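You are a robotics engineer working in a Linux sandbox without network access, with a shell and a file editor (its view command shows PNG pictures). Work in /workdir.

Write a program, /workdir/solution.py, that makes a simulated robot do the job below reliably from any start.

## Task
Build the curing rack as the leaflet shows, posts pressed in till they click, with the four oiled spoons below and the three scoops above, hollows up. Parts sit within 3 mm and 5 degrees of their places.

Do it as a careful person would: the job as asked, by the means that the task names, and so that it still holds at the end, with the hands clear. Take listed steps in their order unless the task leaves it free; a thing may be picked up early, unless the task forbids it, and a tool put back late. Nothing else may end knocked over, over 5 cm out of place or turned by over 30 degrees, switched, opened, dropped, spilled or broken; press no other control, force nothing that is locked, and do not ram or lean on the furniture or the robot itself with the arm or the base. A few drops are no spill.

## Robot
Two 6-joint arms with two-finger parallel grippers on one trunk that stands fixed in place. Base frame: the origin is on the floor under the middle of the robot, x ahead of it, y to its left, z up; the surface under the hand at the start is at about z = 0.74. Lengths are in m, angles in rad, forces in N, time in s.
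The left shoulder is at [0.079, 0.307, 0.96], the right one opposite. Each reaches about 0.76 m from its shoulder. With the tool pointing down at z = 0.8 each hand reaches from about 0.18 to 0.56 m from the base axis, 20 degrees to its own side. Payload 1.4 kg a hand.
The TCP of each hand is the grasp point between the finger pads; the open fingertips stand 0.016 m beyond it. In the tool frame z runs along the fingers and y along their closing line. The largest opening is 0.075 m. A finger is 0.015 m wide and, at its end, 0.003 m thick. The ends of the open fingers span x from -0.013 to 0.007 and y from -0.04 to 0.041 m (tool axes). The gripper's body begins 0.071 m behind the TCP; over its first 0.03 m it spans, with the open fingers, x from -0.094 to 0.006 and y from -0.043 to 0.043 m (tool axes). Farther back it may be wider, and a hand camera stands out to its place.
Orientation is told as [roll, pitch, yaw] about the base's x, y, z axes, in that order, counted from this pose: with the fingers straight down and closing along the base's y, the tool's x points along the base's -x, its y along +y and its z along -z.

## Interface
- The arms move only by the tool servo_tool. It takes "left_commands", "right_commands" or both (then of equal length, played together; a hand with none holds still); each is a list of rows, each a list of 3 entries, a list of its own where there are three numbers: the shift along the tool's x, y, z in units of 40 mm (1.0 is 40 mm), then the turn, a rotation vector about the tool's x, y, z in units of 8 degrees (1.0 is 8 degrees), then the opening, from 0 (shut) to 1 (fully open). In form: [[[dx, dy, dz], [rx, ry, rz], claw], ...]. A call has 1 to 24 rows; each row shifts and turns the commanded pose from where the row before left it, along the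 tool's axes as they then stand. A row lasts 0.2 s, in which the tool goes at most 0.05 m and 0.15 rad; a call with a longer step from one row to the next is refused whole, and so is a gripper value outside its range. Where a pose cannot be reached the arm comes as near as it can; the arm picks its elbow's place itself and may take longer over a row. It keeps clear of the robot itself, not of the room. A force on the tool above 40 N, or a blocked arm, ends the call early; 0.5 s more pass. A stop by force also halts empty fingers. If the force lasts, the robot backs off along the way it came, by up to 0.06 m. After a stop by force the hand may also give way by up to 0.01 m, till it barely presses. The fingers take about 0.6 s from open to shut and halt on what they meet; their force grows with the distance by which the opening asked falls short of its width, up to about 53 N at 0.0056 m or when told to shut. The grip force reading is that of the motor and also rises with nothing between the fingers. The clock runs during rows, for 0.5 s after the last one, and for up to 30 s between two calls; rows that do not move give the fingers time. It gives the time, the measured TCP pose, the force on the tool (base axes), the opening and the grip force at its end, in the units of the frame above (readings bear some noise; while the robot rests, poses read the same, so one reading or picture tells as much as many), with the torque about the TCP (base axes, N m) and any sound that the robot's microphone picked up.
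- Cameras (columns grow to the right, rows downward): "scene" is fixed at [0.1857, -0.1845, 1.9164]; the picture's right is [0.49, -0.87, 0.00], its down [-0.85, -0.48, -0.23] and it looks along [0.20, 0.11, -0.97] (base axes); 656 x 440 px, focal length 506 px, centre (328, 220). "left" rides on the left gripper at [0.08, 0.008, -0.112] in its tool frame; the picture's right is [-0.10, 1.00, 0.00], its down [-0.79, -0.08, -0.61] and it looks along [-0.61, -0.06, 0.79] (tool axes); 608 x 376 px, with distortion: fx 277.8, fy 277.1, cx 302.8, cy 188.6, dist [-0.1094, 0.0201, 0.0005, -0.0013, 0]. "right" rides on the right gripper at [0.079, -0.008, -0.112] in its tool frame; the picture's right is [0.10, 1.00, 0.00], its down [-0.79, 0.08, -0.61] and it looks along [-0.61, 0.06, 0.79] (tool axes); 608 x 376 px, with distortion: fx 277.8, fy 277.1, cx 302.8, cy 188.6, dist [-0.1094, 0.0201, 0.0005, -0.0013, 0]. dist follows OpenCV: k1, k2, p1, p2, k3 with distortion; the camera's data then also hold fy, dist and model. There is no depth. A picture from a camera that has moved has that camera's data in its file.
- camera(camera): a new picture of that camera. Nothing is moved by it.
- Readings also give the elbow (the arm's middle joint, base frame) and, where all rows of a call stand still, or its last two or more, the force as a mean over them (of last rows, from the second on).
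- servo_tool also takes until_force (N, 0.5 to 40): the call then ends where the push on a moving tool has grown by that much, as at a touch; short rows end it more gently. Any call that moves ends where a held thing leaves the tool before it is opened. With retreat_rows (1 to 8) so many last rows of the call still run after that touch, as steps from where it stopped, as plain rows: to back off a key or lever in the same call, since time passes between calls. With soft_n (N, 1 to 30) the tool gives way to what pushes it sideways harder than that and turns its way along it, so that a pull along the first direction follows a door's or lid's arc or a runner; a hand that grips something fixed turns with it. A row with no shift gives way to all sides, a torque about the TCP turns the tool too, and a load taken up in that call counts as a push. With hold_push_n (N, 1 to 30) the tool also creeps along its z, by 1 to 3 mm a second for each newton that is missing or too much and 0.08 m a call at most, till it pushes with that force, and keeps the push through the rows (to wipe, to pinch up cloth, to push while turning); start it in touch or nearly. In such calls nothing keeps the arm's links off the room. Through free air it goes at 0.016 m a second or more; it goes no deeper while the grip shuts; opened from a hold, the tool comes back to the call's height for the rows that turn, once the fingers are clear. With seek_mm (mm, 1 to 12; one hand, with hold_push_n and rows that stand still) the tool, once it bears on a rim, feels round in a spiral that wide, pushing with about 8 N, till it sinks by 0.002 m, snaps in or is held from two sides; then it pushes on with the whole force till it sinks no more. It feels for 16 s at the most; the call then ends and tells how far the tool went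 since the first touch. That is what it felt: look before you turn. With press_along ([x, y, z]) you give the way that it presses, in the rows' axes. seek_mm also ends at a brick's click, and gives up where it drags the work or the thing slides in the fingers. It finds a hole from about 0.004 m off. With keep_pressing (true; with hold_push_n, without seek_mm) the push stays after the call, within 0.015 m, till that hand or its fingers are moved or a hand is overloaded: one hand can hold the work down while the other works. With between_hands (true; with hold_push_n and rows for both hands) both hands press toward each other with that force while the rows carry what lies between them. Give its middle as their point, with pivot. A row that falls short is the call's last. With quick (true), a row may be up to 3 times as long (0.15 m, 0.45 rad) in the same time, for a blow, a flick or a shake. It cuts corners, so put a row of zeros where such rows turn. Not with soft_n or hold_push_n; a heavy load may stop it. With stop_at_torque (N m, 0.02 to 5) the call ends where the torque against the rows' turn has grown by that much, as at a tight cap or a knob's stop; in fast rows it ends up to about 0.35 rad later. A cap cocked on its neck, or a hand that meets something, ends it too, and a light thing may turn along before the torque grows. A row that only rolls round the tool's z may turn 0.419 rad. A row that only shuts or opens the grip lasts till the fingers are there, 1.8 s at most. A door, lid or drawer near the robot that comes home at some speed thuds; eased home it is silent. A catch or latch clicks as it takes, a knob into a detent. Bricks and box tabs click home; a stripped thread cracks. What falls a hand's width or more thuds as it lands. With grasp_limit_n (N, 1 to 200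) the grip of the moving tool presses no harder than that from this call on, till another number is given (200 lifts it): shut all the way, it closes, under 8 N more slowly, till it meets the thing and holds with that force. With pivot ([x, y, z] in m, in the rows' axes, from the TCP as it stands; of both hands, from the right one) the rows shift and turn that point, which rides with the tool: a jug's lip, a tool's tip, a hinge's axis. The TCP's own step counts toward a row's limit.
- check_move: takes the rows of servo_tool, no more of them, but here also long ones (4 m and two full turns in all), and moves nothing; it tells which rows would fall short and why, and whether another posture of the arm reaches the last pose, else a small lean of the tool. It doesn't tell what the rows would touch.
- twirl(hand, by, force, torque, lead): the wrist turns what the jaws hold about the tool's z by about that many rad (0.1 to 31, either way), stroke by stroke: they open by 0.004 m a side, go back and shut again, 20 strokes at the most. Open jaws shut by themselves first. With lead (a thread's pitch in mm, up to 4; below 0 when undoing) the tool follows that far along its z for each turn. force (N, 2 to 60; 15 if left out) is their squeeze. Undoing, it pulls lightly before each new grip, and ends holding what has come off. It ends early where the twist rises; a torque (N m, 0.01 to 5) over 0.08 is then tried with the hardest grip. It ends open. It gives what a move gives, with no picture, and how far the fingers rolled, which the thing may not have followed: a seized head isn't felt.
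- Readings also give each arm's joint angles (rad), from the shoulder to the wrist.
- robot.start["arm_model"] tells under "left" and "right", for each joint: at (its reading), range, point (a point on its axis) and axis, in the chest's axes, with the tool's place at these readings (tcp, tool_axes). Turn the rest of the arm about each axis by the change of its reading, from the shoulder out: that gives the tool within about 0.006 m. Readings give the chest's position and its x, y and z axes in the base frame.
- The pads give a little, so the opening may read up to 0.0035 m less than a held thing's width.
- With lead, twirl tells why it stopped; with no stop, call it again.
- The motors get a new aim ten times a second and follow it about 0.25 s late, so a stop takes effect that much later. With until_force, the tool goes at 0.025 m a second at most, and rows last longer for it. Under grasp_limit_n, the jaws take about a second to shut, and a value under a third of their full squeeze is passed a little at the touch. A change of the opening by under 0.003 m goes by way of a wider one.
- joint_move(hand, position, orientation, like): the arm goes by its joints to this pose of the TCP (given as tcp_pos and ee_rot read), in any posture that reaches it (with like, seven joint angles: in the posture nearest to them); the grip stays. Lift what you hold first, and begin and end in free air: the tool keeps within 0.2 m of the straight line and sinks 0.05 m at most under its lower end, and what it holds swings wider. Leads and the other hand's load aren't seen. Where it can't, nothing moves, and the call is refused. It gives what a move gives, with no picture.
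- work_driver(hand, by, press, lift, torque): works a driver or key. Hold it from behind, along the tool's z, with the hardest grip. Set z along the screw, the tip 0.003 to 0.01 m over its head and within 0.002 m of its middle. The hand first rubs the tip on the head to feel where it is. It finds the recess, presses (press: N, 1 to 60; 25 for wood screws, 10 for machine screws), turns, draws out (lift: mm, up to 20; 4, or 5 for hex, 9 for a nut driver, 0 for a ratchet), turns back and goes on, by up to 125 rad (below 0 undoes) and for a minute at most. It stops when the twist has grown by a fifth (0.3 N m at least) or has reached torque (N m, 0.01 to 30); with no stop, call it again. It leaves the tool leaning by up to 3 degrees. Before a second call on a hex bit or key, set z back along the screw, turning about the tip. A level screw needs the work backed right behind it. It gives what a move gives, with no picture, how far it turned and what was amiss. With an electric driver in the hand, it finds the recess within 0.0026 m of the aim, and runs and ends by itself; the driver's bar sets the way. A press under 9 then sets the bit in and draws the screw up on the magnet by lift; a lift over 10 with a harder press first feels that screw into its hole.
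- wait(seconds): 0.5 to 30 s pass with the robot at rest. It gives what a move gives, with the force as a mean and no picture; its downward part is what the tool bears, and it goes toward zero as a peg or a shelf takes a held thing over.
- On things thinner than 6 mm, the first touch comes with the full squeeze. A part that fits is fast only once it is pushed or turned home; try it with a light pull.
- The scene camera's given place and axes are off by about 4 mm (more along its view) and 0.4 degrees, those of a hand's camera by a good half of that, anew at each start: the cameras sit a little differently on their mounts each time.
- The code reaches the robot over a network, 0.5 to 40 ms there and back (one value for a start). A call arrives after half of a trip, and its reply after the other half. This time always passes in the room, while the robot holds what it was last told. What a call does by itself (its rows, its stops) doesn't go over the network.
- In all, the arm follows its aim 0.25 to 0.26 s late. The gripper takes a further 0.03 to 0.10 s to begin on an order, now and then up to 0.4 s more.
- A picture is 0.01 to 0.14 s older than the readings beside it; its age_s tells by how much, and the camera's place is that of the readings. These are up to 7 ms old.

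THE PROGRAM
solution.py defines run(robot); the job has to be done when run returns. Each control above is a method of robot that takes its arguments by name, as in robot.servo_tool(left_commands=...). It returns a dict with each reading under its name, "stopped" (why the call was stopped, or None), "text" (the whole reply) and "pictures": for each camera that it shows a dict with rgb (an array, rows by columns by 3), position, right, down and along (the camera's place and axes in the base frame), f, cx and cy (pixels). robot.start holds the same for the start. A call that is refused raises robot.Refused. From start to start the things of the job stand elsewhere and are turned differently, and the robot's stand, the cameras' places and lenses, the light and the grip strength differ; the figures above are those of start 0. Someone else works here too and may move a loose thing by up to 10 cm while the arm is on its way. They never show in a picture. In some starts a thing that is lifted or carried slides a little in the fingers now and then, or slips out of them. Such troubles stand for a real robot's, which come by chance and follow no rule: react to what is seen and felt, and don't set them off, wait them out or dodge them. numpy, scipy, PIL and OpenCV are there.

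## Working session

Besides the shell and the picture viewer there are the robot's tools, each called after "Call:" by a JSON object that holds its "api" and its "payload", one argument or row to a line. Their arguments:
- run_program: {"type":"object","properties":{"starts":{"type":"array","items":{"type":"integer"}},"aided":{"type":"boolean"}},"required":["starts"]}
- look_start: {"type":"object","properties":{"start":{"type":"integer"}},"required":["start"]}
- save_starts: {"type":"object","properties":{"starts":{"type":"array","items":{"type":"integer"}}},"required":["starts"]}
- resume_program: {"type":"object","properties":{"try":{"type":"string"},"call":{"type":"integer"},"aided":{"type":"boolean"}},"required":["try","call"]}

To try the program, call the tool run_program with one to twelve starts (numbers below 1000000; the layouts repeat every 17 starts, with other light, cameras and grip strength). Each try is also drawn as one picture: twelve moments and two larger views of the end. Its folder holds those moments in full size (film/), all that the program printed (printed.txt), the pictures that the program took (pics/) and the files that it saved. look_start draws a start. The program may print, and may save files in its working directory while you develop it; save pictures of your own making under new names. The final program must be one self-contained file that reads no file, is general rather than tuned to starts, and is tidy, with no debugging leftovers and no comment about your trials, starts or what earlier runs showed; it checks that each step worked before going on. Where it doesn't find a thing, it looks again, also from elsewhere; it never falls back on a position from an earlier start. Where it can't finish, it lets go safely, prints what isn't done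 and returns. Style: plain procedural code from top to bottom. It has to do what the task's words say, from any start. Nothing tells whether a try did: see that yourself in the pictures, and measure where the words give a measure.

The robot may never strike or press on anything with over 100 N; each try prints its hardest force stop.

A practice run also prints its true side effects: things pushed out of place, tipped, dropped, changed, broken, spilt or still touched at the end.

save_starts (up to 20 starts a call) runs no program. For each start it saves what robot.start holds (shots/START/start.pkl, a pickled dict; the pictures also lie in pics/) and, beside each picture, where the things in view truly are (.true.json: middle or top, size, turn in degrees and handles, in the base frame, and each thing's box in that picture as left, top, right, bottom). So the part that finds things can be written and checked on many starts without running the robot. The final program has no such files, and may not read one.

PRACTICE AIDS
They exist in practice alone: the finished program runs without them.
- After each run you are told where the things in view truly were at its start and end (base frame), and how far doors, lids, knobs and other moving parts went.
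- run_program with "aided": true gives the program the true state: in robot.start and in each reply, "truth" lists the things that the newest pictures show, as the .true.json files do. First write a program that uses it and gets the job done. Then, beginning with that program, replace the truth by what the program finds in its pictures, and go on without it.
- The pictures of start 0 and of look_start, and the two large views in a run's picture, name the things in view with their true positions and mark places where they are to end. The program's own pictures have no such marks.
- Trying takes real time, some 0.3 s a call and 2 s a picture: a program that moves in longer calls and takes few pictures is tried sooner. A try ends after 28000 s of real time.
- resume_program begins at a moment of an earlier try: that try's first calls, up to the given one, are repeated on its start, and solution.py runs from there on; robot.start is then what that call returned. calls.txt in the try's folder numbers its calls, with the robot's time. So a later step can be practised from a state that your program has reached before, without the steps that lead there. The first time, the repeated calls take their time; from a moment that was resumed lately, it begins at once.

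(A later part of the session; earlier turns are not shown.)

```bash
cd /workdir; cat src/50_find.py
```

```text
# ---------------------------------------------------------------- finding things

CELL = 2.5
MAP_CORNER = np.array([130.0, -800.0])
MAP_SHAPE = (288, 680)
FIELD_CELL = np.array([5.0, 5.0, 10.0])
NOTHING = 255
COMBS = ("spoon bowl comb", "spoon handle comb", "scoop bowl comb", "scoop handle comb")
STOCK = {"post": 4, "spacer": 4, "spoon": 4, "scoop": 3, "holder": 1, "spoon rest": 1, "scoop rest": 1,
         **dict.fromkeys(COMBS, 1)}
SEARCH_SIGMA = np.array([5, 5, 0.15, 0.1 * DEG, 0.1 * DEG, 3 * DEG])
ASKEW_SIGMA = np.array([5, 5, 5, 14 * DEG, 6 * DEG, 4 * DEG])
BEDDED_SIGMA = np.array([0.4, 0.4, 0.4, 0.4 * DEG, 0.4 * DEG, 0.3 * DEG])


def map_points(height, stride=1):
    x, y = np.meshgrid(*[np.arange(0, n, stride) * CELL for n in MAP_SHAPE], indexing="ij")
    return np.stack([x + MAP_CORNER[0], y + MAP_CORNER[1], np.full(x.shape, float(height))], -1)


def owners(state, view, things):
    """For each pixel, whether one of the things should show there or close by."""
    camera = world_pose(recall(state, view))
    width, height = view["size"] // 4
    pixels = np.stack(grid(np.arange(height), np.arange(width))[::-1], -1) * 4 + 1.5
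    lens = np.array([[view["f"], 0, view["cx"]], [0, view["fy"], view["cy"]], [0, 0, 1]])
    rays = cv2.undistortPoints(pixels[:, None], lens, np.array(view["dist"], float))[:, 0]
    rays = unit(np.c_[rays, np.ones(len(rays))]) @ camera[:3, :3].T
    hit = cast([(t, world_pose(t)) for t in things], camera[:3, 3], rays)[1] >= 0
    hit = cv2.dilate(hit.reshape(height, width).astype(np.uint8), np.ones((3, 3)))
    return cv2.resize(hit, tuple(view["size"]), interpolation=cv2.INTER_NEAREST) > 0


def labels_of(state, view):
    """The material that each pixel looks like; NOTHING where the hand itself shows."""
    if "labels" not in view:
        colour = log_colour(view["rgb"])
        best = np.full(colour.shape[:2], 14, np.float32)
        labels = np.full(colour.shape[:2], UNSEEN, np.uint8)
        for material, face, label in ((TABLE, 0, TABLE), (OAK, 0, OAK), (BEECH, 0, BEECH), (PALE, 0, PALE),
                                      (HOLLOW, 0, HOLLOW), (DARK, 0, DARK), (DARK, 1, DARK),
                                      (BEECH, 1, HOLE), (PAPER, 0, PAPER), (STEEL, 1, STEEL)):
            expected = log_colour(np.minimum(plain_colour(LOOKS[material, face] + view["table"]), 255))
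            misfit = np.square((colour - expected.astype(np.float32)) / LOOKS[material, 2].astype(np.float32))
            misfit = misfit[..., 0] * (0.4 if material == TABLE else 1) + misfit[..., 1] + misfit[..., 2]
            labels[misfit < best] = label
            best = np.minimum(best, misfit)
        tool = state["tools"][view["hand"]]
        labels[owners(state, view, [t for t in state["things"] if t["parent"] is tool])] = NOTHING
        view["labels"] = labels
    return view["labels"]


def look_up(state, view, image, points):
    """An image's values where points show in a view, and how well it sees them."""
    camera = world_pose(recall(state, view))
    pixels = project(view, apply(inverse(camera), points).astype(np.float32))
    values = cv2.remap(image, pixels[..., 0], pixels[..., 1], cv2.INTER_NEAREST, borderValue=NOTHING)
    drop = camera[2, 3] - points[..., 2]
    return values, (values != NOTHING) * (np.maximum(drop, 0) / length(points - camera[:3, 3])) ** 6


def top_view(state, views, height, materials):
    """Seen from above: the share of each map cell at a height that shows the materials."""
    points = map_points(height)
    found, seen = np.zeros((2,) + MAP_SHAPE, np.float32)
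    for view in views:
        labels, weight = look_up(state, view, labels_of(state, view), points)
        found += weight * np.isin(labels, materials)
        seen += weight
    return found / (seen + 0.01), seen


def footprint(kind, pose, origin, size, cell=CELL):
    mask = np.zeros(size, np.uint8)
    for part in SHAPES[kind]["parts"]:
        corners = (apply(pose, part)[:, :2] - origin) / cell
        cv2.fillConvexPoly(mask, cv2.convexHull(np.round(corners[:, ::-1] * 16).astype(np.int32)), 1, shift=4)
    return mask


def candidates(share, kind, attitude, yaws, count, least):
    """The poses at which a thing's footprint best matches a top view, with their scores."""
    radius = length(apply(attitude, SHAPES[kind]["corners"])[:, :2]).max() + 12
    stride = 2 if radius > 110 else 1
    share, cell = cv2.blur(share, (2 * stride - 1,) * 2)[::stride, ::stride], CELL * stride
    half, margin = int(radius / cell) + 1, np.ones((8 // stride + 1,) * 2)
    best, best_yaw = np.zeros((2,) + share.shape, np.float32)
    for yaw in yaws:
        inside = footprint(kind, turn(2, yaw * DEG) @ attitude, -half * cell, (2 * half + 1,) * 2, cell)
        ring = cv2.dilate(inside, margin) - (cv2.dilate(inside, np.ones((3, 3))) if stride == 1 else inside)
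        kernel = inside / inside.sum() - ring / ring.sum()
        score = cv2.filter2D(share, -1, kernel.astype(np.float32), borderType=cv2.BORDER_CONSTANT)
        best_yaw[score > best] = yaw
        best = np.maximum(best, score)
    peaks = np.argwhere((best == cv2.dilate(best, margin)) & (best > least))
    found = [(best[i, j], shift(*MAP_CORNER + cell * np.array([i, j])) @ turn(2, best_yaw[i, j] * DEG))
             for i, j in peaks]
    return sorted(found, key=lambda f: -f[0])[:count]


def snapshot(state):
    movers = state["things"] + [tool["camera"] for tool in state["tools"].values()]
    return (state["covariance"].copy(), list(state["things"]), [(t, t["pose"]) for t in movers],
            [(tool, tool["errors"].copy(), tool["angles"], tool["opening"]) for tool in state["tools"].values()])


def restore(state, saved):
    state["covariance"], state["things"] = saved[0].copy(), list(saved[1])
    for thing, pose in saved[2]:
        thing["pose"] = pose
    for tool, errors, angles, opening in saved[3]:
        tool.update(errors=errors.copy(), angles=angles, droop=droop(angles), opening=opening)
        pose_tool(tool)


def best_views(state, views, kind, pose, count):
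    """The views that show a thing at pose best, the best one first."""
    points = apply(pose, SHAPES[kind]["points"][::max(1, len(SHAPES[kind]["points"]) // 60)])
    worth = []
    for view in views:
        weight = look_up(state, view, labels_of(state, view), points[None])[1]
        eye = world_pose(state["tools"][view["hand"]]["camera"])[:3, 3]
        worth.append((weight ** 0.3).mean() ** 2 / length(pose[:3, 3] - eye))
    return [views[i] for i in np.argsort(worth)[::-1][:count] if worth[i] > 0.15 * max(worth)]


def trial(state, views, kind, pose, sigma):
    """How well a thing near pose would explain the views (0 to 1), and its fitted pose."""
    saved = snapshot(state)
    thing = add_thing(state, kind, pose, sigma)
    shown, backed, votes = 0, 0, np.zeros(2)
    for repeat in range(2):
        for view in views:
            recall(state, view)
            fit = measure(state, thing, view, 110)
            if fit and fit["support"] > 0.25 and repeat == 0:
                accept(state, fit)
                ground(state, thing)
            if fit and repeat:
                shown, backed = shown + fit["shown"], backed + fit["shown"] * fit["support"]
                votes += presence(state, thing, view)
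        if thing["pose"] is pose:
            break
    pose = thing["pose"]
    restore(state, saved)
    return backed / (shown + 25) * min(1, (votes[0] + 1) / (votes.sum() + 1) / 0.9) ** 2, pose


def depth_in(kind, pose, points):
    """The distance of points from a thing's boxes, below zero inside them."""
    boxes = SHAPES[kind]["boxes"]
    local = apply(inverse(pose), points)[..., None, :]
    if kind in ("post", "spacer"):
        local[..., 0], local[..., 1] = length(local[..., :2]), 0
    beyond = np.maximum(boxes[:, 0] - local, local - boxes[:, 1])
    return (length(np.maximum(beyond, 0)) + np.minimum(beyond.max(-1), 0)).min(-1)


def taken(state, kind, pose):
    """Whether a thing at pose would lie within one that is known already."""
    points = apply(pose, SHAPES[kind]["inside"])
    for thing in state["things"]:
        alike = SHAPES[thing["kind"]]["material"] == SHAPES[kind]["material"]
        if thing["kind"] != "leaflet" and (depth_in(thing["kind"], world_pose(thing), points) < 9 * alike).mean() > 0.5:
            return True
    return False


def lowest_point(kind, pose):
    corners = apply(pose, SHAPES[kind]["corners"])
    return corners[corners[:, 2].argmin()]


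def ground(state, thing):
    """Takes into account that a thing cannot reach into the table."""
    point = lowest_point(thing["kind"], world_pose(thing))
    if point[2] < -0.5:
        information = np.diag([0, 0, 4.0, 0, 0, 0])
        fuse(state, jacobian(state, thing, shift(*point)), information, information[2] * -point[2])


def resting(kind, attitude, height=0.0):
    """The pose of a thing in an attitude with its middle over the origin, at a height."""
    corners = apply(attitude, SHAPES[kind]["corners"])
    low, high = corners.min(0), corners.max(0)
    return shift(*-(low + high)[:2] / 2, height - low[2]) @ attitude


def ways_to_lie(kind, tumbled):
    """For a kind: the materials that show, its footprint's attitude, its yaws, and what to try.

    Each try is a kind, a pose within the footprint's frame, and its spread along the table's axes.
    """
    level = np.eye(4)
    if kind in COMBS:
        rolls = (90, -90, 180) if tumbled else (0,)
        spread = SEARCH_SIGMA + tumbled * np.array([0, 0, 4, 3 * DEG, 3 * DEG, 0])
        return (BEECH, PALE), level, range(0, 180, 3), [
            (comb, resting(comb, turn(0, roll * DEG)), spread) for comb in COMBS for roll in rolls]
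    if kind in ("spoon", "scoop"):
        rolls = (90, -90, 180) if tumbled else (0, 45, -45)
        return (PALE, HOLLOW), level, range(0, 360, 6), [
            (kind, resting(kind, turn(0, roll * DEG), 3 if roll else 8), ASKEW_SIGMA) for roll in rolls]
    if kind == "post":
        lying = resting(kind, turn(1, 90 * DEG))
        return (BEECH,), lying, range(0, 180, 6), [(kind, shift(z=z) @ lying, ASKEW_SIGMA) for z in (0, 18)]
    if kind == "spacer":
        lying = [turn(2, yaw * DEG) @ resting(kind, turn(1, 90 * DEG)) for yaw in range(0, 180, 30)]
        spread = SEARCH_SIGMA + [0, 0, 0, 0, 0, 10 * DEG]
        poses = lying + [shift(z=18) @ p for p in lying + [level]] if tumbled else [level]
        return (DARK,), level, [0], [(kind, pose, spread) for pose in poses]
    return (DARK,), level, range(0, 180, 3), [(kind, level, SEARCH_SIGMA * [2, 1, 1, 1, 1, 1])]


def missing(state):
    """The kinds of the things that are not accounted for, one entry for each thing."""
    return [kind for kind, count in STOCK.items() for _ in range(count - len(things_of(state, kind)))]


def search(state, views, outlines, tumbled=False):
    """Adds the missing things that the views show; those of the given outlines compete."""
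    saved, wanted, results = snapshot(state), missing(state), []
    for kind in outlines:
        materials, attitude, yaws, tries = ways_to_lie(kind, tumbled)
        tries = [t for t in tries if t[0] in wanted]
        if not tries:
            continue
        height = 0.8 * apply(attitude, SHAPES[kind]["corners"])[:, 2].max() + 4
        share, _ = top_view(state, views, height, materials)
        share *= np.kron(state["table"] > 0, np.ones((2, 2), bool))
        for thing in state["things"]:
            if SHAPES[thing["kind"]]["material"] in materials:
                share *= 1 - footprint(thing["kind"], world_pose(thing), MAP_CORNER, MAP_SHAPE)
        count = sum(wanted.count(name) for name in {t[0] for t in tries}) + 4
        for score, place in candidates(share, kind, attitude, yaws, count, 0.2):
            chosen = best_views(state, views, kind, place @ attitude, 3)
            for name, pose, spread in tries:
                if not taken(state, name, place @ pose):
                    sigma = (abs(adjoint(inverse(pose))[3:, 3:]) @ spread.reshape(2, 3).T).T.ravel()
                    results.append((name, sigma) + trial(state, chosen, name, place @ pose, sigma))
    restore(state, saved)
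    found = []
    for name, sigma, support, pose in sorted(results, key=lambda r: -r[2]):
        real = support > 0.33 and lowest_point(name, pose)[2] > -4
        if real and name in missing(state) and not taken(state, name, pose):
            found.append(add_thing(state, name, pose, np.minimum(sigma, np.repeat([2, 5 * DEG], 3))))
    refine(state, views, found)
    return found


def refine(state, views, things):
    """Fits things to earlier views."""
    for view in views:
        recall(state, view)
        for thing in things:
            fit = measure(state, thing, view)
            if fit and fit["support"] > 0.45 and fit["shown"] > 40 and fit["surprise"] < 30:
                accept(state, fit)
                ground(state, thing)


def find_board(state, views):
    """Finds the board and calibrates the arms on it, beginning with the clearest view."""
    saved = snapshot(state)
    guesses = []
    for view in views:
        share, _ = top_view(state, [view], BOARD_TOP, (OAK,))
        guesses += [(score, pose, view) for score, pose in
                    candidates(share, "board", np.eye(4), range(-120, -59, 5), 1, 0.3)]
    for _, pose, first in sorted(guesses, key=lambda g: -g[0])[:4]:
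        restore(state, saved)
        board = add_thing(state, "board", pose, np.array([25, 25, 0.05, 1e-4, 1e-4, 5 * DEG]))
        waiting, hands = [first] + [v for v in best_views(state, views, "board", pose, 9) if v is not first], []
        for least in (0.75, 0.65, 0.6):
            for view in list(waiting):
                recall(state, view)
                fit = measure(state, board, view)
                if fit and fit["support"] > least and fit["shown"] > (120 if view["hand"] in hands else 250):
                    accept(state, fit)
                    waiting = [v for v in waiting if v is not view]
                    hands.append(view["hand"])
        if len(hands) >= 3:
            return board
    restore(state, saved)
    return None


def find_leaflet(state, views):
    """Finds the leaflet by its foot, which stands behind the board."""
    share, _ = top_view(state, views, 10, (PAPER,))
    across, ahead = grid(np.arange(-240, 241, 10), np.arange(-30, 41, 10))
    inside = (abs(across) < 210) & (ahead > 0)
    weight = np.where(inside, 1 / inside.sum(), -1 / (~inside).sum())
    x, y, yaw = grid(np.arange(75, 330, 8), np.arange(-300, 301, 12), np.arange(-15, 16, 3))
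    board = state["board"]["pose"]
    poses = shift(board[0, 3] + x, board[1, 3] + y) @ turn(2, (yaw - 90) * DEG)
    cells = (apply(poses, np.c_[across, ahead, 0 * ahead])[..., :2] - MAP_CORNER) / CELL
    scores = sample(share, cells[..., ::-1].astype(np.float32)) @ weight
    if scores.max() > 0.3:
        foot = poses[scores.argmax()]
        leaflet = add_thing(state, "leaflet", foot @ turn(0, 60 * DEG), np.zeros(6))
        loosen(state, leaflet, np.array([8, 6, 1, 2 * DEG, 0, 2 * DEG]), foot)
        for view in best_views(state, views, "leaflet", leaflet["pose"], 6) * 2:
            recall(state, view)
            fit = measure(state, leaflet, view)
            if fit and fit["support"] > 0.3:
                accept(state, fit)


def find_posts(state, views, holder):
    """Adds the posts that stand in the holder."""
    posts = [add_thing(state, "post", shift(x, 0, HOLDER_FLOOR), np.array([1, 1, 1, DEG, DEG, 1e-3]), holder)
             for x in (-75, -25, 25, 75)]
    for post in posts:
        supports = []
        for view in best_views(state, views, "post", world_pose(post), 5):
            recall(state, view)
            fit = measure(state, post, view)
            if fit and fit["shown"] > 40:
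                supports.append(fit["support"])
        if max(supports, default=0) < 0.4:
            remove_thing(state, post)


def obstacle_field(heights):
    """The distance of each cell from obstacles of the given heights and from the robot's stand."""
    heights = heights.copy()
    heights[:4, 60:260] = np.maximum(heights[:4, 60:260], 120)
    heights[:1, 88:112] = heights[:1, 208:232] = 290
    free = np.arange(0, 380, FIELD_CELL[2]) >= heights[..., None]
    return np.minimum(distance_transform_edt(free, FIELD_CELL) - 6, 100).astype(np.int8)


def map_table(state, views):
    """Maps how far each cell lies inside the table's edge."""
    share, seen = top_view(state, views, 0, (TABLE,))
    green = cv2.morphologyEx(((share > 0.7) & (seen > 0.02)).astype(np.uint8), cv2.MORPH_OPEN, np.ones((5, 5)))
    pieces = cv2.connectedComponents(green)[1]
    beside = cv2.dilate(footprint("board", state["board"]["pose"], MAP_CORNER, MAP_SHAPE), np.ones((41, 41)))
    joined = np.isin(pieces, pieces[(beside > 0) & (pieces > 0)]).astype(np.uint8)
    table = cv2.fillConvexPoly(np.zeros(MAP_SHAPE, np.uint8), cv2.convexHull(cv2.findNonZero(joined)), 1)
    state["table"] = cv2.distanceTransform(table, cv2.DIST_L2, 3)[::2, ::2] * CELL


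def map_obstacles(state, views):
    """Maps the height of whatever else stands on the table by carving out the free space."""
    levels = np.arange(5, 280, 15)
    points = np.vstack([map_points(z, 2) for z in levels])
    free = np.zeros(points.shape[:2], bool)
    for view in views:
        labels = labels_of(state, view)
        strange = (labels != TABLE) & ~owners(state, view, state["things"])
        strange = cv2.morphologyEx(strange.astype(np.uint8), cv2.MORPH_OPEN, np.ones((5, 5)))
        free |= look_up(state, view, np.where(labels == NOTHING, NOTHING, strange).astype(np.uint8), points)[0] == 0
    solid_so_far = np.cumprod(~free.reshape((len(levels),) + state["table"].shape), 0)
    heights = np.r_[0, levels + 15][solid_so_far.sum(0)] * (state["table"] > 12)
    heights = cv2.morphologyEx(heights.astype(np.float32), cv2.MORPH_OPEN, np.ones((2, 2)))
    state["heights"] = heights
    state["field"] = obstacle_field(heights)


def take_stock(state, views):
    """Finds what the views show of the board, the leaflet, the rests and the parts."""
    for view in views[::3]:
        recall(state, view)
        for finger in state["tools"][view["hand"]]["fingers"]:
            fit = measure(state, finger, view)
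            if fit and fit["support"] > 0.45:
                accept(state, fit)
    state["board"] = find_board(state, views)
    if state["board"] is None:
        return
    for view in views:
        view.pop("labels", None)
    map_table(state, views)
    find_leaflet(state, views)
    for _ in range(2):
        for outlines in (COMBS[:1], ["spoon", "scoop"], ["holder", "spoon rest", "scoop rest"], ["spacer"]):
            for thing in search(state, views, outlines):
                if thing["kind"] == "holder":
                    find_posts(state, views, thing)
    refine(state, views, [t for t in state["things"] if t["slot"] is not None and t["kind"] != "leaflet"])
```

```bash
cd /workdir; cat src/55_plan.py src/60_move.py
```

```text
# ---------------------------------------------------------------- planning
#
# Arms and what they carry are covered with balls (x, y, z, radius), other things with boxes.

def finger_balls():
    levels = np.array(FINGER)[::-1]
    balls = []
    for z in (14.1, 9, 4, -2, -9, -17, -26, -36, -47, -58):
        front, back, inner, outer = [np.interp(z, levels[:, 0], column) for column in levels[:, 1:].T]
        radius = (outer - inner) / 2
        count = int((back - front - 2 * radius) / max(7, 1.4 * radius)) + 2
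        balls += [(x, inner + radius, z, radius) for x in np.linspace(front + radius, back - radius, count)]
    return np.array(balls)


def thing_balls(kind):
    shape = SHAPES[kind]
    cells = np.unique((shape["points"] // 9).astype(int), axis=0, return_index=True)[1]
    return np.c_[shape["points"][cells], np.ones(len(cells))]


FINGER_BALLS = finger_balls()
BODY_BALLS = np.array([(x, y, z, 15) for x in (-82, -57, -31, -6) for y in (-31, -10, 10, 31) for z in (-74, -92)]
                      + [(-44, 0, -115, 35), (-44, 0, -145, 37), (-44, 0, -170, 42), (85, 0, -119, 25),
                         (60, 0, -128, 16), (35, 0, -132, 16), (10, 0, -132, 16)], float)
FOREARM_BALLS = np.array([(-60, 0, z, 42) for z in (65, 125, 185, 245)], float)
LOAD_BALLS = {kind: thing_balls(kind) for kind in STOCK}
AMPLE = 30.0
REGRIP_COST = 12


def room(state, points, radii, ignore):
    """How far balls keep from things and obstacles, and how far they keep above table and board."""
    flat, radii = points.reshape(-1, 3), np.broadcast_to(radii, points.shape[:-1]).ravel()
    field = state["field"]
    cells = np.clip(((flat - np.r_[MAP_CORNER, 0]) / FIELD_CELL + 0.5).astype(int), 0, np.array(field.shape) - 1)
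    gap, floor = field[tuple(cells.T)] - radii, flat[:, 2] - radii
    columns, reach = np.ascontiguousarray(flat.T), radii + AMPLE
    for thing in state["things"]:
        if any(thing is other or thing["parent"] is other for other in ignore):
            continue
        pose, boxes = world_pose(thing), SHAPES[thing["kind"]]["boxes"]
        corners = apply(pose, block(boxes[:, 0].min(0), boxes[:, 1].max(0)))
        near = np.flatnonzero(columns[2] - reach < corners[:, 2].max())
        for axis in (1, 0):
            values = columns[axis, near]
            near = near[(values + reach[near] > corners[:, axis].min()) & (values - reach[near] < corners[:, axis].max())]
        if thing["kind"] == "board":
            over = depth_in("board", pose, flat[near] * [1, 1, 0] + [0, 0, 9]) < radii[near] + 3
            floor[near] -= BOARD_TOP * over
        elif len(near):
            gap[near] = np.minimum(gap[near], depth_in(thing["kind"], pose, flat[near]) - radii[near])
    return np.minimum(gap, AMPLE).reshape(points.shape[:-1]).min(-1), floor.reshape(points.shape[:-1]).min(-1)


def clearance(state, tool, angles, opening, ignore=(), load=None):
    """The room that an arm has in each of the postures (true angles), with its load if one is given."""
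    frames = joint_frames(true_base(tool), angles)
    finger = FINGER_BALLS + [0, opening / 2, 0, 0]
    groups = [(frames[6], np.vstack([finger, finger * [1, -1, 1, 1], BODY_BALLS])), (frames[2], FOREARM_BALLS)]
    if load is not None:
        groups.append((frames[6] @ load["pose"], LOAD_BALLS[load["kind"]]))
    points = np.concatenate([apply(frame, balls[:, :3]) for frame, balls in groups], -2)
    return room(state, points, np.concatenate([balls[:, 3] for _, balls in groups]), (tool,) + tuple(ignore))


def reach_for(tool, poses):
    """True joint angles for tool poses, and their slack; the elbow's counts less as the arm straightens."""
    angles, slack = joint_angles(true_base(tool), poses)
    readings = angles - tool["errors"][:6]
    inside = np.minimum((readings - JOINT_LOW) * [1, 1, 0.4, 1, 1, 1], JOINT_HIGH - readings).min(-1)
    return angles, np.where(slack < -0.03, slack, inside)


def strain(tool, poses, rise):
    """The cost of standing at tool poses and of rising from there; infinite where out of reach."""
    angles, slack = reach_for(tool, poses)
    slack = np.minimum(slack, reach_for(tool, shift(z=rise) @ poses)[1] + 0.02)
    cost = 60 * np.maximum(0.25 - slack, 0) ** 2 + 4 * (1 + poses[..., 2, 2]) + 0.1 * angles[..., 5] ** 2
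    return angles, np.where(slack > 0.05, cost, np.inf)


def rate(state, tool, poses, rise, opening, ignore=(), sunk=0.0):
    """The cost of tool poses with their strain and the room that they leave."""
    angles, cost = strain(tool, poses, rise)
    flat = cost.reshape(-1)
    usable = np.flatnonzero(flat < np.inf)
    for i in range(0, len(usable), 400):
        chunk = usable[i:i + 400]
        gap, floor = clearance(state, tool, angles.reshape(-1, 6)[chunk], opening, ignore)
        flat[chunk] += np.where((gap > 1.2) & (floor > 0.3 - sunk), 0.2 * np.maximum(7 - gap, 0) ** 2, np.inf)
    return flat.reshape(cost.shape)


def closing_width(kind, pose, nearest):
    """The opening at which the fingers meet a thing, of their length from tool z = nearest on."""
    levels = np.array(FINGER)[::-1]
    x, y, z = apply(inverse(pose), SHAPES[kind]["points"]).T
    front, back, inner = [np.interp(z, levels[:, 0], column) for column in levels[:, 1:4].T]
    between = (x > front) & (x < back) & (z > nearest) & (z < levels[-1, 0])
    return 2 * (abs(y) - inner)[between].max(initial=0)


def grip_table(kind):
    """The ways to hold a kind of thing: tool poses in its axes, with costs, widths and symmetries."""
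    tilts, yaws, spins = (-25, -12, 0, 10, 20, 30, 38, 45), (0,), (0, 180)
    if kind == "post":
        tilts, spins = (-10, 0, 10, 20, 30, 40, 50, 65, 80, 95), range(0, 360, 15)
        pinches = [(0, z, None, cost) for z, cost in ((45, 2), (62, 0.5), (76, 0), (88, 0.5))]
    elif kind == "spacer":
        pinches, spins = [(0, 14, 3, 0), (0, 18, 10, 1.5)], range(0, 360, 15)
    elif kind in COMBS:
        pinches = [(x, 9, 2, (x / 35) ** 2) for x in range(-100, 101, 20)]
    else:
        places, middle = {"spoon": ((-72, -56, -40, -25, -12, -1, 5, 11), 5), "scoop": ((-45, -35, -26, -18, -11), -10)}[kind]
        pinches = [(x, 6, tip, cost + ((x - middle) / 28) ** 2) for x in places for tip, cost in ((-3, 0), (1.3, 1))]
        yaws, spins = (0, 180), (0,)
    grips = []
    for x, z, tip, cost in pinches:
        for yaw, tilt in zip(*grid(yaws, tilts)):
            depth = 10 if tip is None else (z - tip - 5 * abs(np.sin(tilt * DEG))) / np.cos(tilt * DEG)
            pose = aim(x, 0, z, yaw, tilt) @ shift(-1, 0, depth - FINGER[0][0])
            width = closing_width(kind, pose, 3)
            if closing_width(kind, pose, -60) < width + 1.5:
                grips.append((pose, shift(x, 0, z), cost, width))
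    poses, centres, costs, widths = map(np.array, zip(*grips))
    return dict(poses=poses, centres=centres, costs=costs, widths=widths, spins=turn(2, np.array(spins) * DEG))


GRIPS = {kind: grip_table(kind) for kind in ("post", "spacer", "spoon", "scoop") + COMBS}
SQUARE = [(0, 0, 8, 0), (0, 0, 5, 2)]
SKEWED = {"comb": [(0, r, 8, 5 + (r / 6) ** 2) for r in (-18, -10, 10, 18)],
          "carved": [(0, r, 8, 4 + (r / 18) ** 2) for r in (-45, -30, -15, 15, 30, 45)]
          + [(y, 0, 8 + abs(y) / 3, 6 + (y / 14) ** 2) for y in (-42, -30, -17, 17, 30, 42)]}


def pick_choices(state, hand, thing, skewed):
    """For each way to hold a thing: the cost of picking it up, and the best approach to it.

    An approach may be skewed (yaw, roll, room beside the fingers, cost): the fingers turn the thing square.
    """
    kind, pose = thing["kind"], world_pose(thing)
    grips, tool = GRIPS[kind], state["tools"][hand]
    family = "comb" if kind in COMBS else "carved" if SHAPES[kind]["material"] == PALE else None
    best, picks = np.full(len(grips["costs"]), np.inf), [None] * len(grips["costs"])
    for yaw, roll, spare, extra in SQUARE + skewed * SKEWED.get(family, []):
        opening = grips["widths"].max() + 2 * spare
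        skew = grips["centres"] @ turn(2, yaw * DEG) @ turn(0, roll * DEG) @ inverse(grips["centres"])
        poses = pose @ grips["spins"] @ (skew @ grips["poses"])[:, None]
        poses = shift(z=abs(poses[..., 2, 1]) * opening / 2 * (roll != 0)) @ poses
        costs = rate(state, tool, poses, 60, opening) + (grips["costs"] + extra)[:, None]
        for i in np.flatnonzero(costs.min(1) < best):
            spin = costs[i].argmin()
            best[i] = costs[i, spin]
            picks[i] = dict(hand=hand, thing=thing, grip=inverse(pose) @ poses[i, spin], spin=grips["spins"][spin],
                            pinch=grips["centres"][i, :3, 3], opening=opening, width=grips["widths"][i],
                            skewed=bool(yaw or roll))
    return best, picks


def put_poses(kind, goal, grips):
    """The tool poses, for each grip and each symmetry, that leave a thing at goal."""
    return goal[..., None, None, :, :] @ GRIPS[kind]["spins"] @ grips[:, None]


def put_costs(state, hand, thing, goal, grips, sunk=0.0):
    """For each grip and symmetry the cost of putting a thing at a goal."""
    kind, tool = thing["kind"], state["tools"][hand]
    poses = put_poses(kind, goal_pose(goal), grips)
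    costs = rate(state, tool, poses, goal["entry"] + 15, GRIPS[kind]["widths"].max() + 7, (thing,), sunk)
    if goal.get("press"):
        frames = joint_frames(true_base(tool), reach_for(tool, poses)[0])
        for joint in (3, 4):
            arm = goal_pose(goal)[:3, 3] - frames[joint][..., :3, 3]
            costs = costs + (np.cross(frames[joint][..., :3, JOINT_AXES[joint]], arm)[..., 2] / 50) ** 2
    return costs


def goal_pose(goal):
    return goal["pose"] if goal["parent"] is None else world_pose(goal["parent"]) @ goal["pose"]


def free_spots(state, thing, goal):
    """Goals at which a thing can be left for a while."""
    kind, board = thing["kind"], state["board"]
    if kind == "post":
        spots = [dict(goal, pose=shift(u, v, POST_SEAT + POST_TRAVEL), press=False, final=False) for u, v in POST_SPOTS]
        return [spot for spot in spots if occupant(state, spot, 15) is None]
    turns = {"spacer": [0], "spoon": range(0, 360, 30), "scoop": range(0, 360, 30)}.get(kind, range(0, 180, 15))
    x, y, yaw = grid(np.arange(230, 560, 25), np.arange(-400, 401, 30), turns)
    poses = shift(x, y) @ turn(2, yaw * DEG)
    points = apply(poses, block(SHAPES[kind]["low"], SHAPES[kind]["high"]))
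    cells = np.clip(((points[..., :2] - MAP_CORNER) / FIELD_CELL[0]).astype(int), 0, np.array(state["table"].shape) - 1)
    poses = poses[(state["table"][cells[..., 0], cells[..., 1]] > 15).all(1)]
    for stride in (8, 1):
        balls = LOAD_BALLS[kind][::stride]
        gap, floor = room(state, apply(poses, balls[:, :3]), 14.0, (thing,) + tuple(state["tools"].values()))
        poses = poses[(gap > 0) & (floor > balls[:, 2].min() - 14.5)]
    spots = [dict(parent=None, pose=pose, entry=0) for pose in poses]
    if kind in COMBS and not any(t["parent"] is board for t in things_of(state, "spoon")):
        spots += [dict(parent=board, pose=shift(u, 0, BOARD_TOP), entry=25) for u in (-50, 0, 50)]
    return spots


def occupant(state, goal, within):
    """The thing of a goal's kind that stands about there, if any."""
    for thing in things_of(state, goal["kind"]):
        if length(world_pose(thing)[:3, 3] - goal_pose(goal)[:3, 3]) < within:
            return thing
    return None


def plan_stopover(state, thing, goal, ways):
    """The best place to put a thing down so that a new grip reaches its goal.

    Ways are (hand, grips, their costs) for the first leg. Gives (cost, way, grip's index, spot).
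    """
    kind, grips = thing["kind"], GRIPS[thing["kind"]]
    last = {hand: put_costs(state, hand, thing, goal, grips["poses"]).min(1) + grips["costs"] for hand in SIDE}
    spots = free_spots(state, thing, goal)
    spots = [spots[i] for i in state["random"].permutation(len(spots))[:500]]

    def shortlist(grip_poses, costs, count):
        chosen = np.argsort(costs)[:count]
        chosen = chosen[costs[chosen] < np.inf]
        return grip_poses[chosen], costs[chosen], chosen

    def rough(hand, grip_poses, costs):
        grip_poses, costs, _ = shortlist(grip_poses, costs, 60 // len(grips["spins"]) + 2)
        poses = put_poses(kind, np.array([goal_pose(spot) for spot in spots]), grip_poses)
        return (strain(state["tools"][hand], poses, 40)[1] + costs[:, None]).min((1, 2), initial=np.inf)

    def fine(hand, spot, grip_poses, costs, sunk):
        grip_poses, costs, chosen = shortlist(grip_poses, costs, 60)
        if not len(chosen):
            return np.inf, None
        costs = costs + put_costs(state, hand, thing, spot, grip_poses, sunk).min(1)
        return costs.min(), chosen[costs.argmin()]

    if not spots:
        return np.inf, None, None, None
    if spots[0]["entry"] == 0:
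        tips = apply(grips["poses"], FINGER_BALLS[:3, :3])[..., 2].min(1)
        last = {hand: np.where(tips > 1, costs, np.inf) for hand, costs in last.items()}
        ways = [(hand, poses, np.where((len(poses) == 1) | (apply(poses, FINGER_BALLS[:3, :3])[..., 2].min(1) > 1),
                                       costs, np.inf)) for hand, poses, costs in ways]
    guess = np.min([rough(*way) for way in ways], 0) + np.min([rough(h, grips["poses"], last[h]) for h in SIDE], 0)
    best = (np.inf, None, None, None)
    for count, i in enumerate(np.argsort(guess)[:40]):
        if guess[i] >= best[0] or count > 10 and best[0] < np.inf:
            break
        onward = min(fine(hand, spots[i], grips["poses"], last[hand], 0)[0] for hand in SIDE)
        for way in ways * int(onward < best[0]):
            cost, index = fine(way[0], spots[i], way[1], way[2], 4 * (len(way[1]) == 1))
            if cost + onward < best[0]:
                best = (cost + onward, way, index, spots[i])
    return best


def plan_fetch(state, things, goals):
    """Chooses a thing for the first goal, with an eye on the later ones, and how to pick it up."""
    kind, grips = goals[0]["kind"], GRIPS[goals[0]["kind"]]
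    puts = [{hand: put_costs(state, hand, things[0], goal, grips["poses"]).min(1) for hand in SIDE} for goal in goals]
    choices, direct = [], np.zeros((len(goals), len(things)))
    for j, thing in enumerate(things):
        for skewed in (False, True):
            picks = {hand: pick_choices(state, hand, thing, skewed) for hand in SIDE}
            easiest = min(picks[hand][0].min() for hand in SIDE)
            if easiest < 8:
                break
        choices.append(picks)
        direct[:, j] = [min(min((picks[hand][0] + put[hand]).min() for hand in SIDE), easiest + 25, 1e3) for put in puts]
    rows, columns = linear_sum_assignment(direct)
    for j in sorted(range(len(things)), key=lambda j: (j not in columns[rows == 0], direct[0, j])):
        picks = choices[j]
        cost, hand = min(((picks[hand][0] + puts[0][hand]).min(), hand) for hand in SIDE)
        choice = picks[hand][1][(picks[hand][0] + puts[0][hand]).argmin()]
        if cost > REGRIP_COST + 4 and direct[0, j] < 1e3:
            detour, way, index, _ = plan_stopover(state, things[j], goals[0],
                                                  [(hand, grips["poses"], picks[hand][0]) for hand in SIDE])
            if detour + REGRIP_COST < cost:
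                return dict(picks[way[0]][1][index], cost=detour, direct=False)
        if cost < np.inf:
            return dict(choice, cost=cost, direct=True)
    return None


def job_steps(board):
    """The leaflet's steps as lists of goals. Entry is the height over its place at which a part engages."""
    def goals(kind, poses, entry):
        return [dict(kind=kind, parent=board, pose=pose, entry=entry, press=kind == "post", final=True)
                for pose in poses]

    post_top, lengthwise = POST_SEAT + POST_LENGTH, turn(2, 90 * DEG)
    spots = sorted(POST_SPOTS, key=lambda spot: spot[0])
    return [goals("post", [shift(u, v, POST_SEAT) for u, v in spots], BOARD_TOP - POST_SEAT),
            goals("spoon bowl comb", [shift(0, 39, 18)], post_top - 18),
            goals("spoon handle comb", [shift(0, -39, 18)], post_top - 18),
            goals("spoon", [shift(u, -17.5, 32) @ lengthwise for u in SPOON_SPOTS[::-1]], 9),
            goals("spacer", [shift(u, v, 40) for u, v in spots], post_top - 40),
            goals("scoop bowl comb", [shift(0, 39, 66)], post_top - 66),
            goals("scoop handle comb", [shift(0, -39, 66)], post_top - 66),
            goals("scoop", [shift(u, 9.5, 80) @ lengthwise for u in SCOOP_SPOTS[::-1]], 9)]


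# ---------------------------------------------------------------- moving the arms

FRICTION_LAG = np.array([0.08, 0.18, 0.12, 0.38, 0.42, 0.45]) * DEG
STIFFNESS = np.array([360, 360, 360, 10, 10, 10]) * 1000.0
SWEEP = np.array([500, 500, 400, 280, 200, 120])
STILL = [[0.0, 0.0, 0.0], [0.0, 0.0, 0.0]]
SAFE_GAP = 14.0
PARK = {hand: aim(260, 340 * side, 280, 10 * side, 10) for hand, side in SIDE.items()}


def call(state, hand, rows, **options):
    """Sends rows to one arm and takes the readings; stops at the first call that is cut short."""
    for i in range(0, len(rows), 24):
        reply = state["robot"].servo_tool(**{hand + "_commands": rows[i:i + 24]}, **options)
        take_readings(state, reply)
        if reply["stopped"]:
            state["tools"][hand].update(command=read_pose(reply, hand), lead=np.zeros(6))
            break
    return reply


def drive(state, hand, postures, pace, free=True, **options):
    """Moves an arm through postures, at most pace mm a row, leading it against its friction.

    If it sets out from free air, whatever it lags beyond its friction counts as an error of the command.
    """
    tool = state["tools"][hand]
    commanded, _ = joint_angles(tool["base"], tool["command"])
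    if free:
        tool["lead"] = np.clip(commanded - tool["angles"], -FRICTION_LAG, FRICTION_LAG)
        commanded = tool["angles"] + tool["lead"]
    path = [commanded]
    for posture in postures:
        angles = readings_for(tool, posture)
        change = angles - (path[-1] - tool["lead"])
        tool["lead"] += (FRICTION_LAG * np.sign(change) - tool["lead"]) * np.minimum(1, abs(change) / (0.4 * DEG))
        path += list(np.linspace(path[-1], angles + tool["lead"], int(abs(change).max() / 0.02) + 2)[1:])
    path = np.array(path)
    poses = joint_frames(tool["base"], path)[-1]
    turns = Rotation.from_matrix((inverse(poses[:-1]) @ poses[1:])[:, :3, :3]).magnitude()
    effort = np.maximum(length(np.diff(poses[:, :3, 3], axis=0)) / pace, turns / min(0.135, pace / 200))
    effort = np.r_[0, np.cumsum(effort + 1e-9)]
    speeds = np.ones(int(effort[-1]) + (3 if effort[-1] > 1.5 else 1))
    if len(speeds) > 3:
        speeds[[0, 1, -2, -1]] = 0.3, 0.7, 0.7, 0.3
    marks = np.r_[0, np.cumsum(speeds)] / speeds.sum() * effort[-1]
    poses = joint_frames(tool["base"], np.stack([np.interp(marks, effort, joint) for joint in path.T], -1))[-1]
    steps = [twist_of(step) for step in inverse(poses[:-1]) @ poses[1:]]
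    rows = [[list(s[:3] / 40), list(s[3:] / (8 * DEG)), tool["claw"]] for s in steps]
    tool["command"] = poses[-1]
    return call(state, hand, rows + [STILL + [tool["claw"]]], **options)


def set_claw(state, hand, opening, **options):
    tool = state["tools"][hand]
    tool["claw"] = float(np.clip(opening / 75, 0, 1))
    return call(state, hand, [STILL + [tool["claw"]]] * 2, **options)


def straight(tool, start, end):
    """The postures along a straight line between two tool poses, as far as it is within reach."""
    twist = twist_of(inverse(start) @ end)
    count = int(max(length(twist[:3]) / 7, length(twist[3:]) / 0.04)) + 1
    angles, slack = reach_for(tool, np.array([start @ motion(twist * k / count) for k in range(count + 1)]))
    within = np.logical_and.accumulate(slack >= min(slack[0] - 0.002, 0.02))
    return angles[within]


def slide(state, hand, pose, pace=15.0, free=True, **options):
    """Moves the tool along a straight line: from where it stands if that is free air, else from its aim."""
    tool = state["tools"][hand]
    start = tool["pose"] if free else tool["aim"]
    postures = straight(tool, start, pose)
    tool["aim"] = joint_frames(true_base(tool), postures[-1])[-1]
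    reply = drive(state, hand, postures[min(1, len(postures) - 1):], pace, free, **options)
    if reply["stopped"]:
        tool["aim"] = tool["pose"]
    return reply


def swing(start, end):
    return np.linspace(start, end, int(abs(end - start) @ SWEEP / 22) + 2)


def margins(state, tool, postures):
    """The least room that the arm and its load have in each posture."""
    opening = tool["opening"] if tool["held"] else 75 * tool["claw"]
    return np.minimum(*clearance(state, tool, postures, opening, load=tool["held"]))


def ways_out(state, tool, pose):
    """Paths from a tool pose to open space: straight up, then lifting the shoulder."""
    column = straight(tool, pose, shift(z=180) @ pose)
    rooms = margins(state, tool, column)
    fine = np.logical_and.accumulate(rooms >= min(rooms[0] - 3, 6))
    ways = []
    for top in sorted({min(i, fine.sum() - 1) for i in (0, 4, 9, 16, 26)}):
        for lift in (0, 0.15, 0.35, 0.6):
            arc = swing(column[top], column[top] - [0, lift, 0, 0, 0, 0])[1:]
            gaps = margins(state, tool, arc)
            if gaps[-1] >= SAFE_GAP and gaps.min() >= min(rooms[top] - 0.5, SAFE_GAP):
                ways.append(np.vstack([column[:top + 1], arc]))
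    return ways


def plan_route(state, tool, pose):
    """Postures that take the arm and its load to a tool pose with room to spare, or None."""
    def span(*postures):
        return length(np.diff(np.vstack(postures), axis=0) * SWEEP).sum()

    def clear(start, end):
        return margins(state, tool, swing(start, end)).min() >= SAFE_GAP

    outs, ins = ways_out(state, tool, tool["pose"]), [way[::-1] for way in ways_out(state, tool, pose)]
    pairs = sorted(((out, back) for out in outs for back in ins), key=lambda pair: span(*pair))
    for out, back in pairs[:12] + pairs[12::max(1, len(pairs) // 40)]:
        if clear(out[-1], back[0]):
            return np.vstack([out, back])
    for _ in range(150 * bool(pairs)):
        out, back = pairs[state["random"].integers(len(pairs))]
        via = (out[-1] + back[0]) / 2 + state["random"].normal(0, 0.35, 6) - [0, 0.3, 0, 0, 0, 0]
        if reach_for(tool, joint_frames(true_base(tool), via)[-1])[1] > 0.1 and clear(out[-1], via) and clear(via, back[0]):
            return np.vstack([out, via, back])
    return None


def travel(state, hand, pose, opening=None):
    """Takes an arm to a tool pose, after parking the other one. Tells whether it got there."""
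    tool = state["tools"][hand]
    if pose is not PARK[hand] and length(state["tools"][OTHER[hand]]["pose"][:3, 3] - PARK[OTHER[hand]][:3, 3]) > 40:
        travel(state, OTHER[hand], PARK[OTHER[hand]])
    if opening is not None:
        tool["claw"] = min(opening / 75, 1)
    route = plan_route(state, tool, pose)
    if route is None:
        return False
    tight = np.flatnonzero(margins(state, tool, route) >= SAFE_GAP)[-1]
    reply = drive(state, hand, route[1:tight + 1], 28.0 if tool["held"] else 40.0)
    if not reply["stopped"]:
        reply = drive(state, hand, route[tight:], 15.0)
    tool["aim"] = tool["pose"]
    return not reply["stopped"] and length(tool["pose"][:3, 3] - pose[:3, 3]) < 12


def photograph(state, hand):
    return new_view(state, hand, state["robot"].camera(camera=hand)["pictures"][hand])
```

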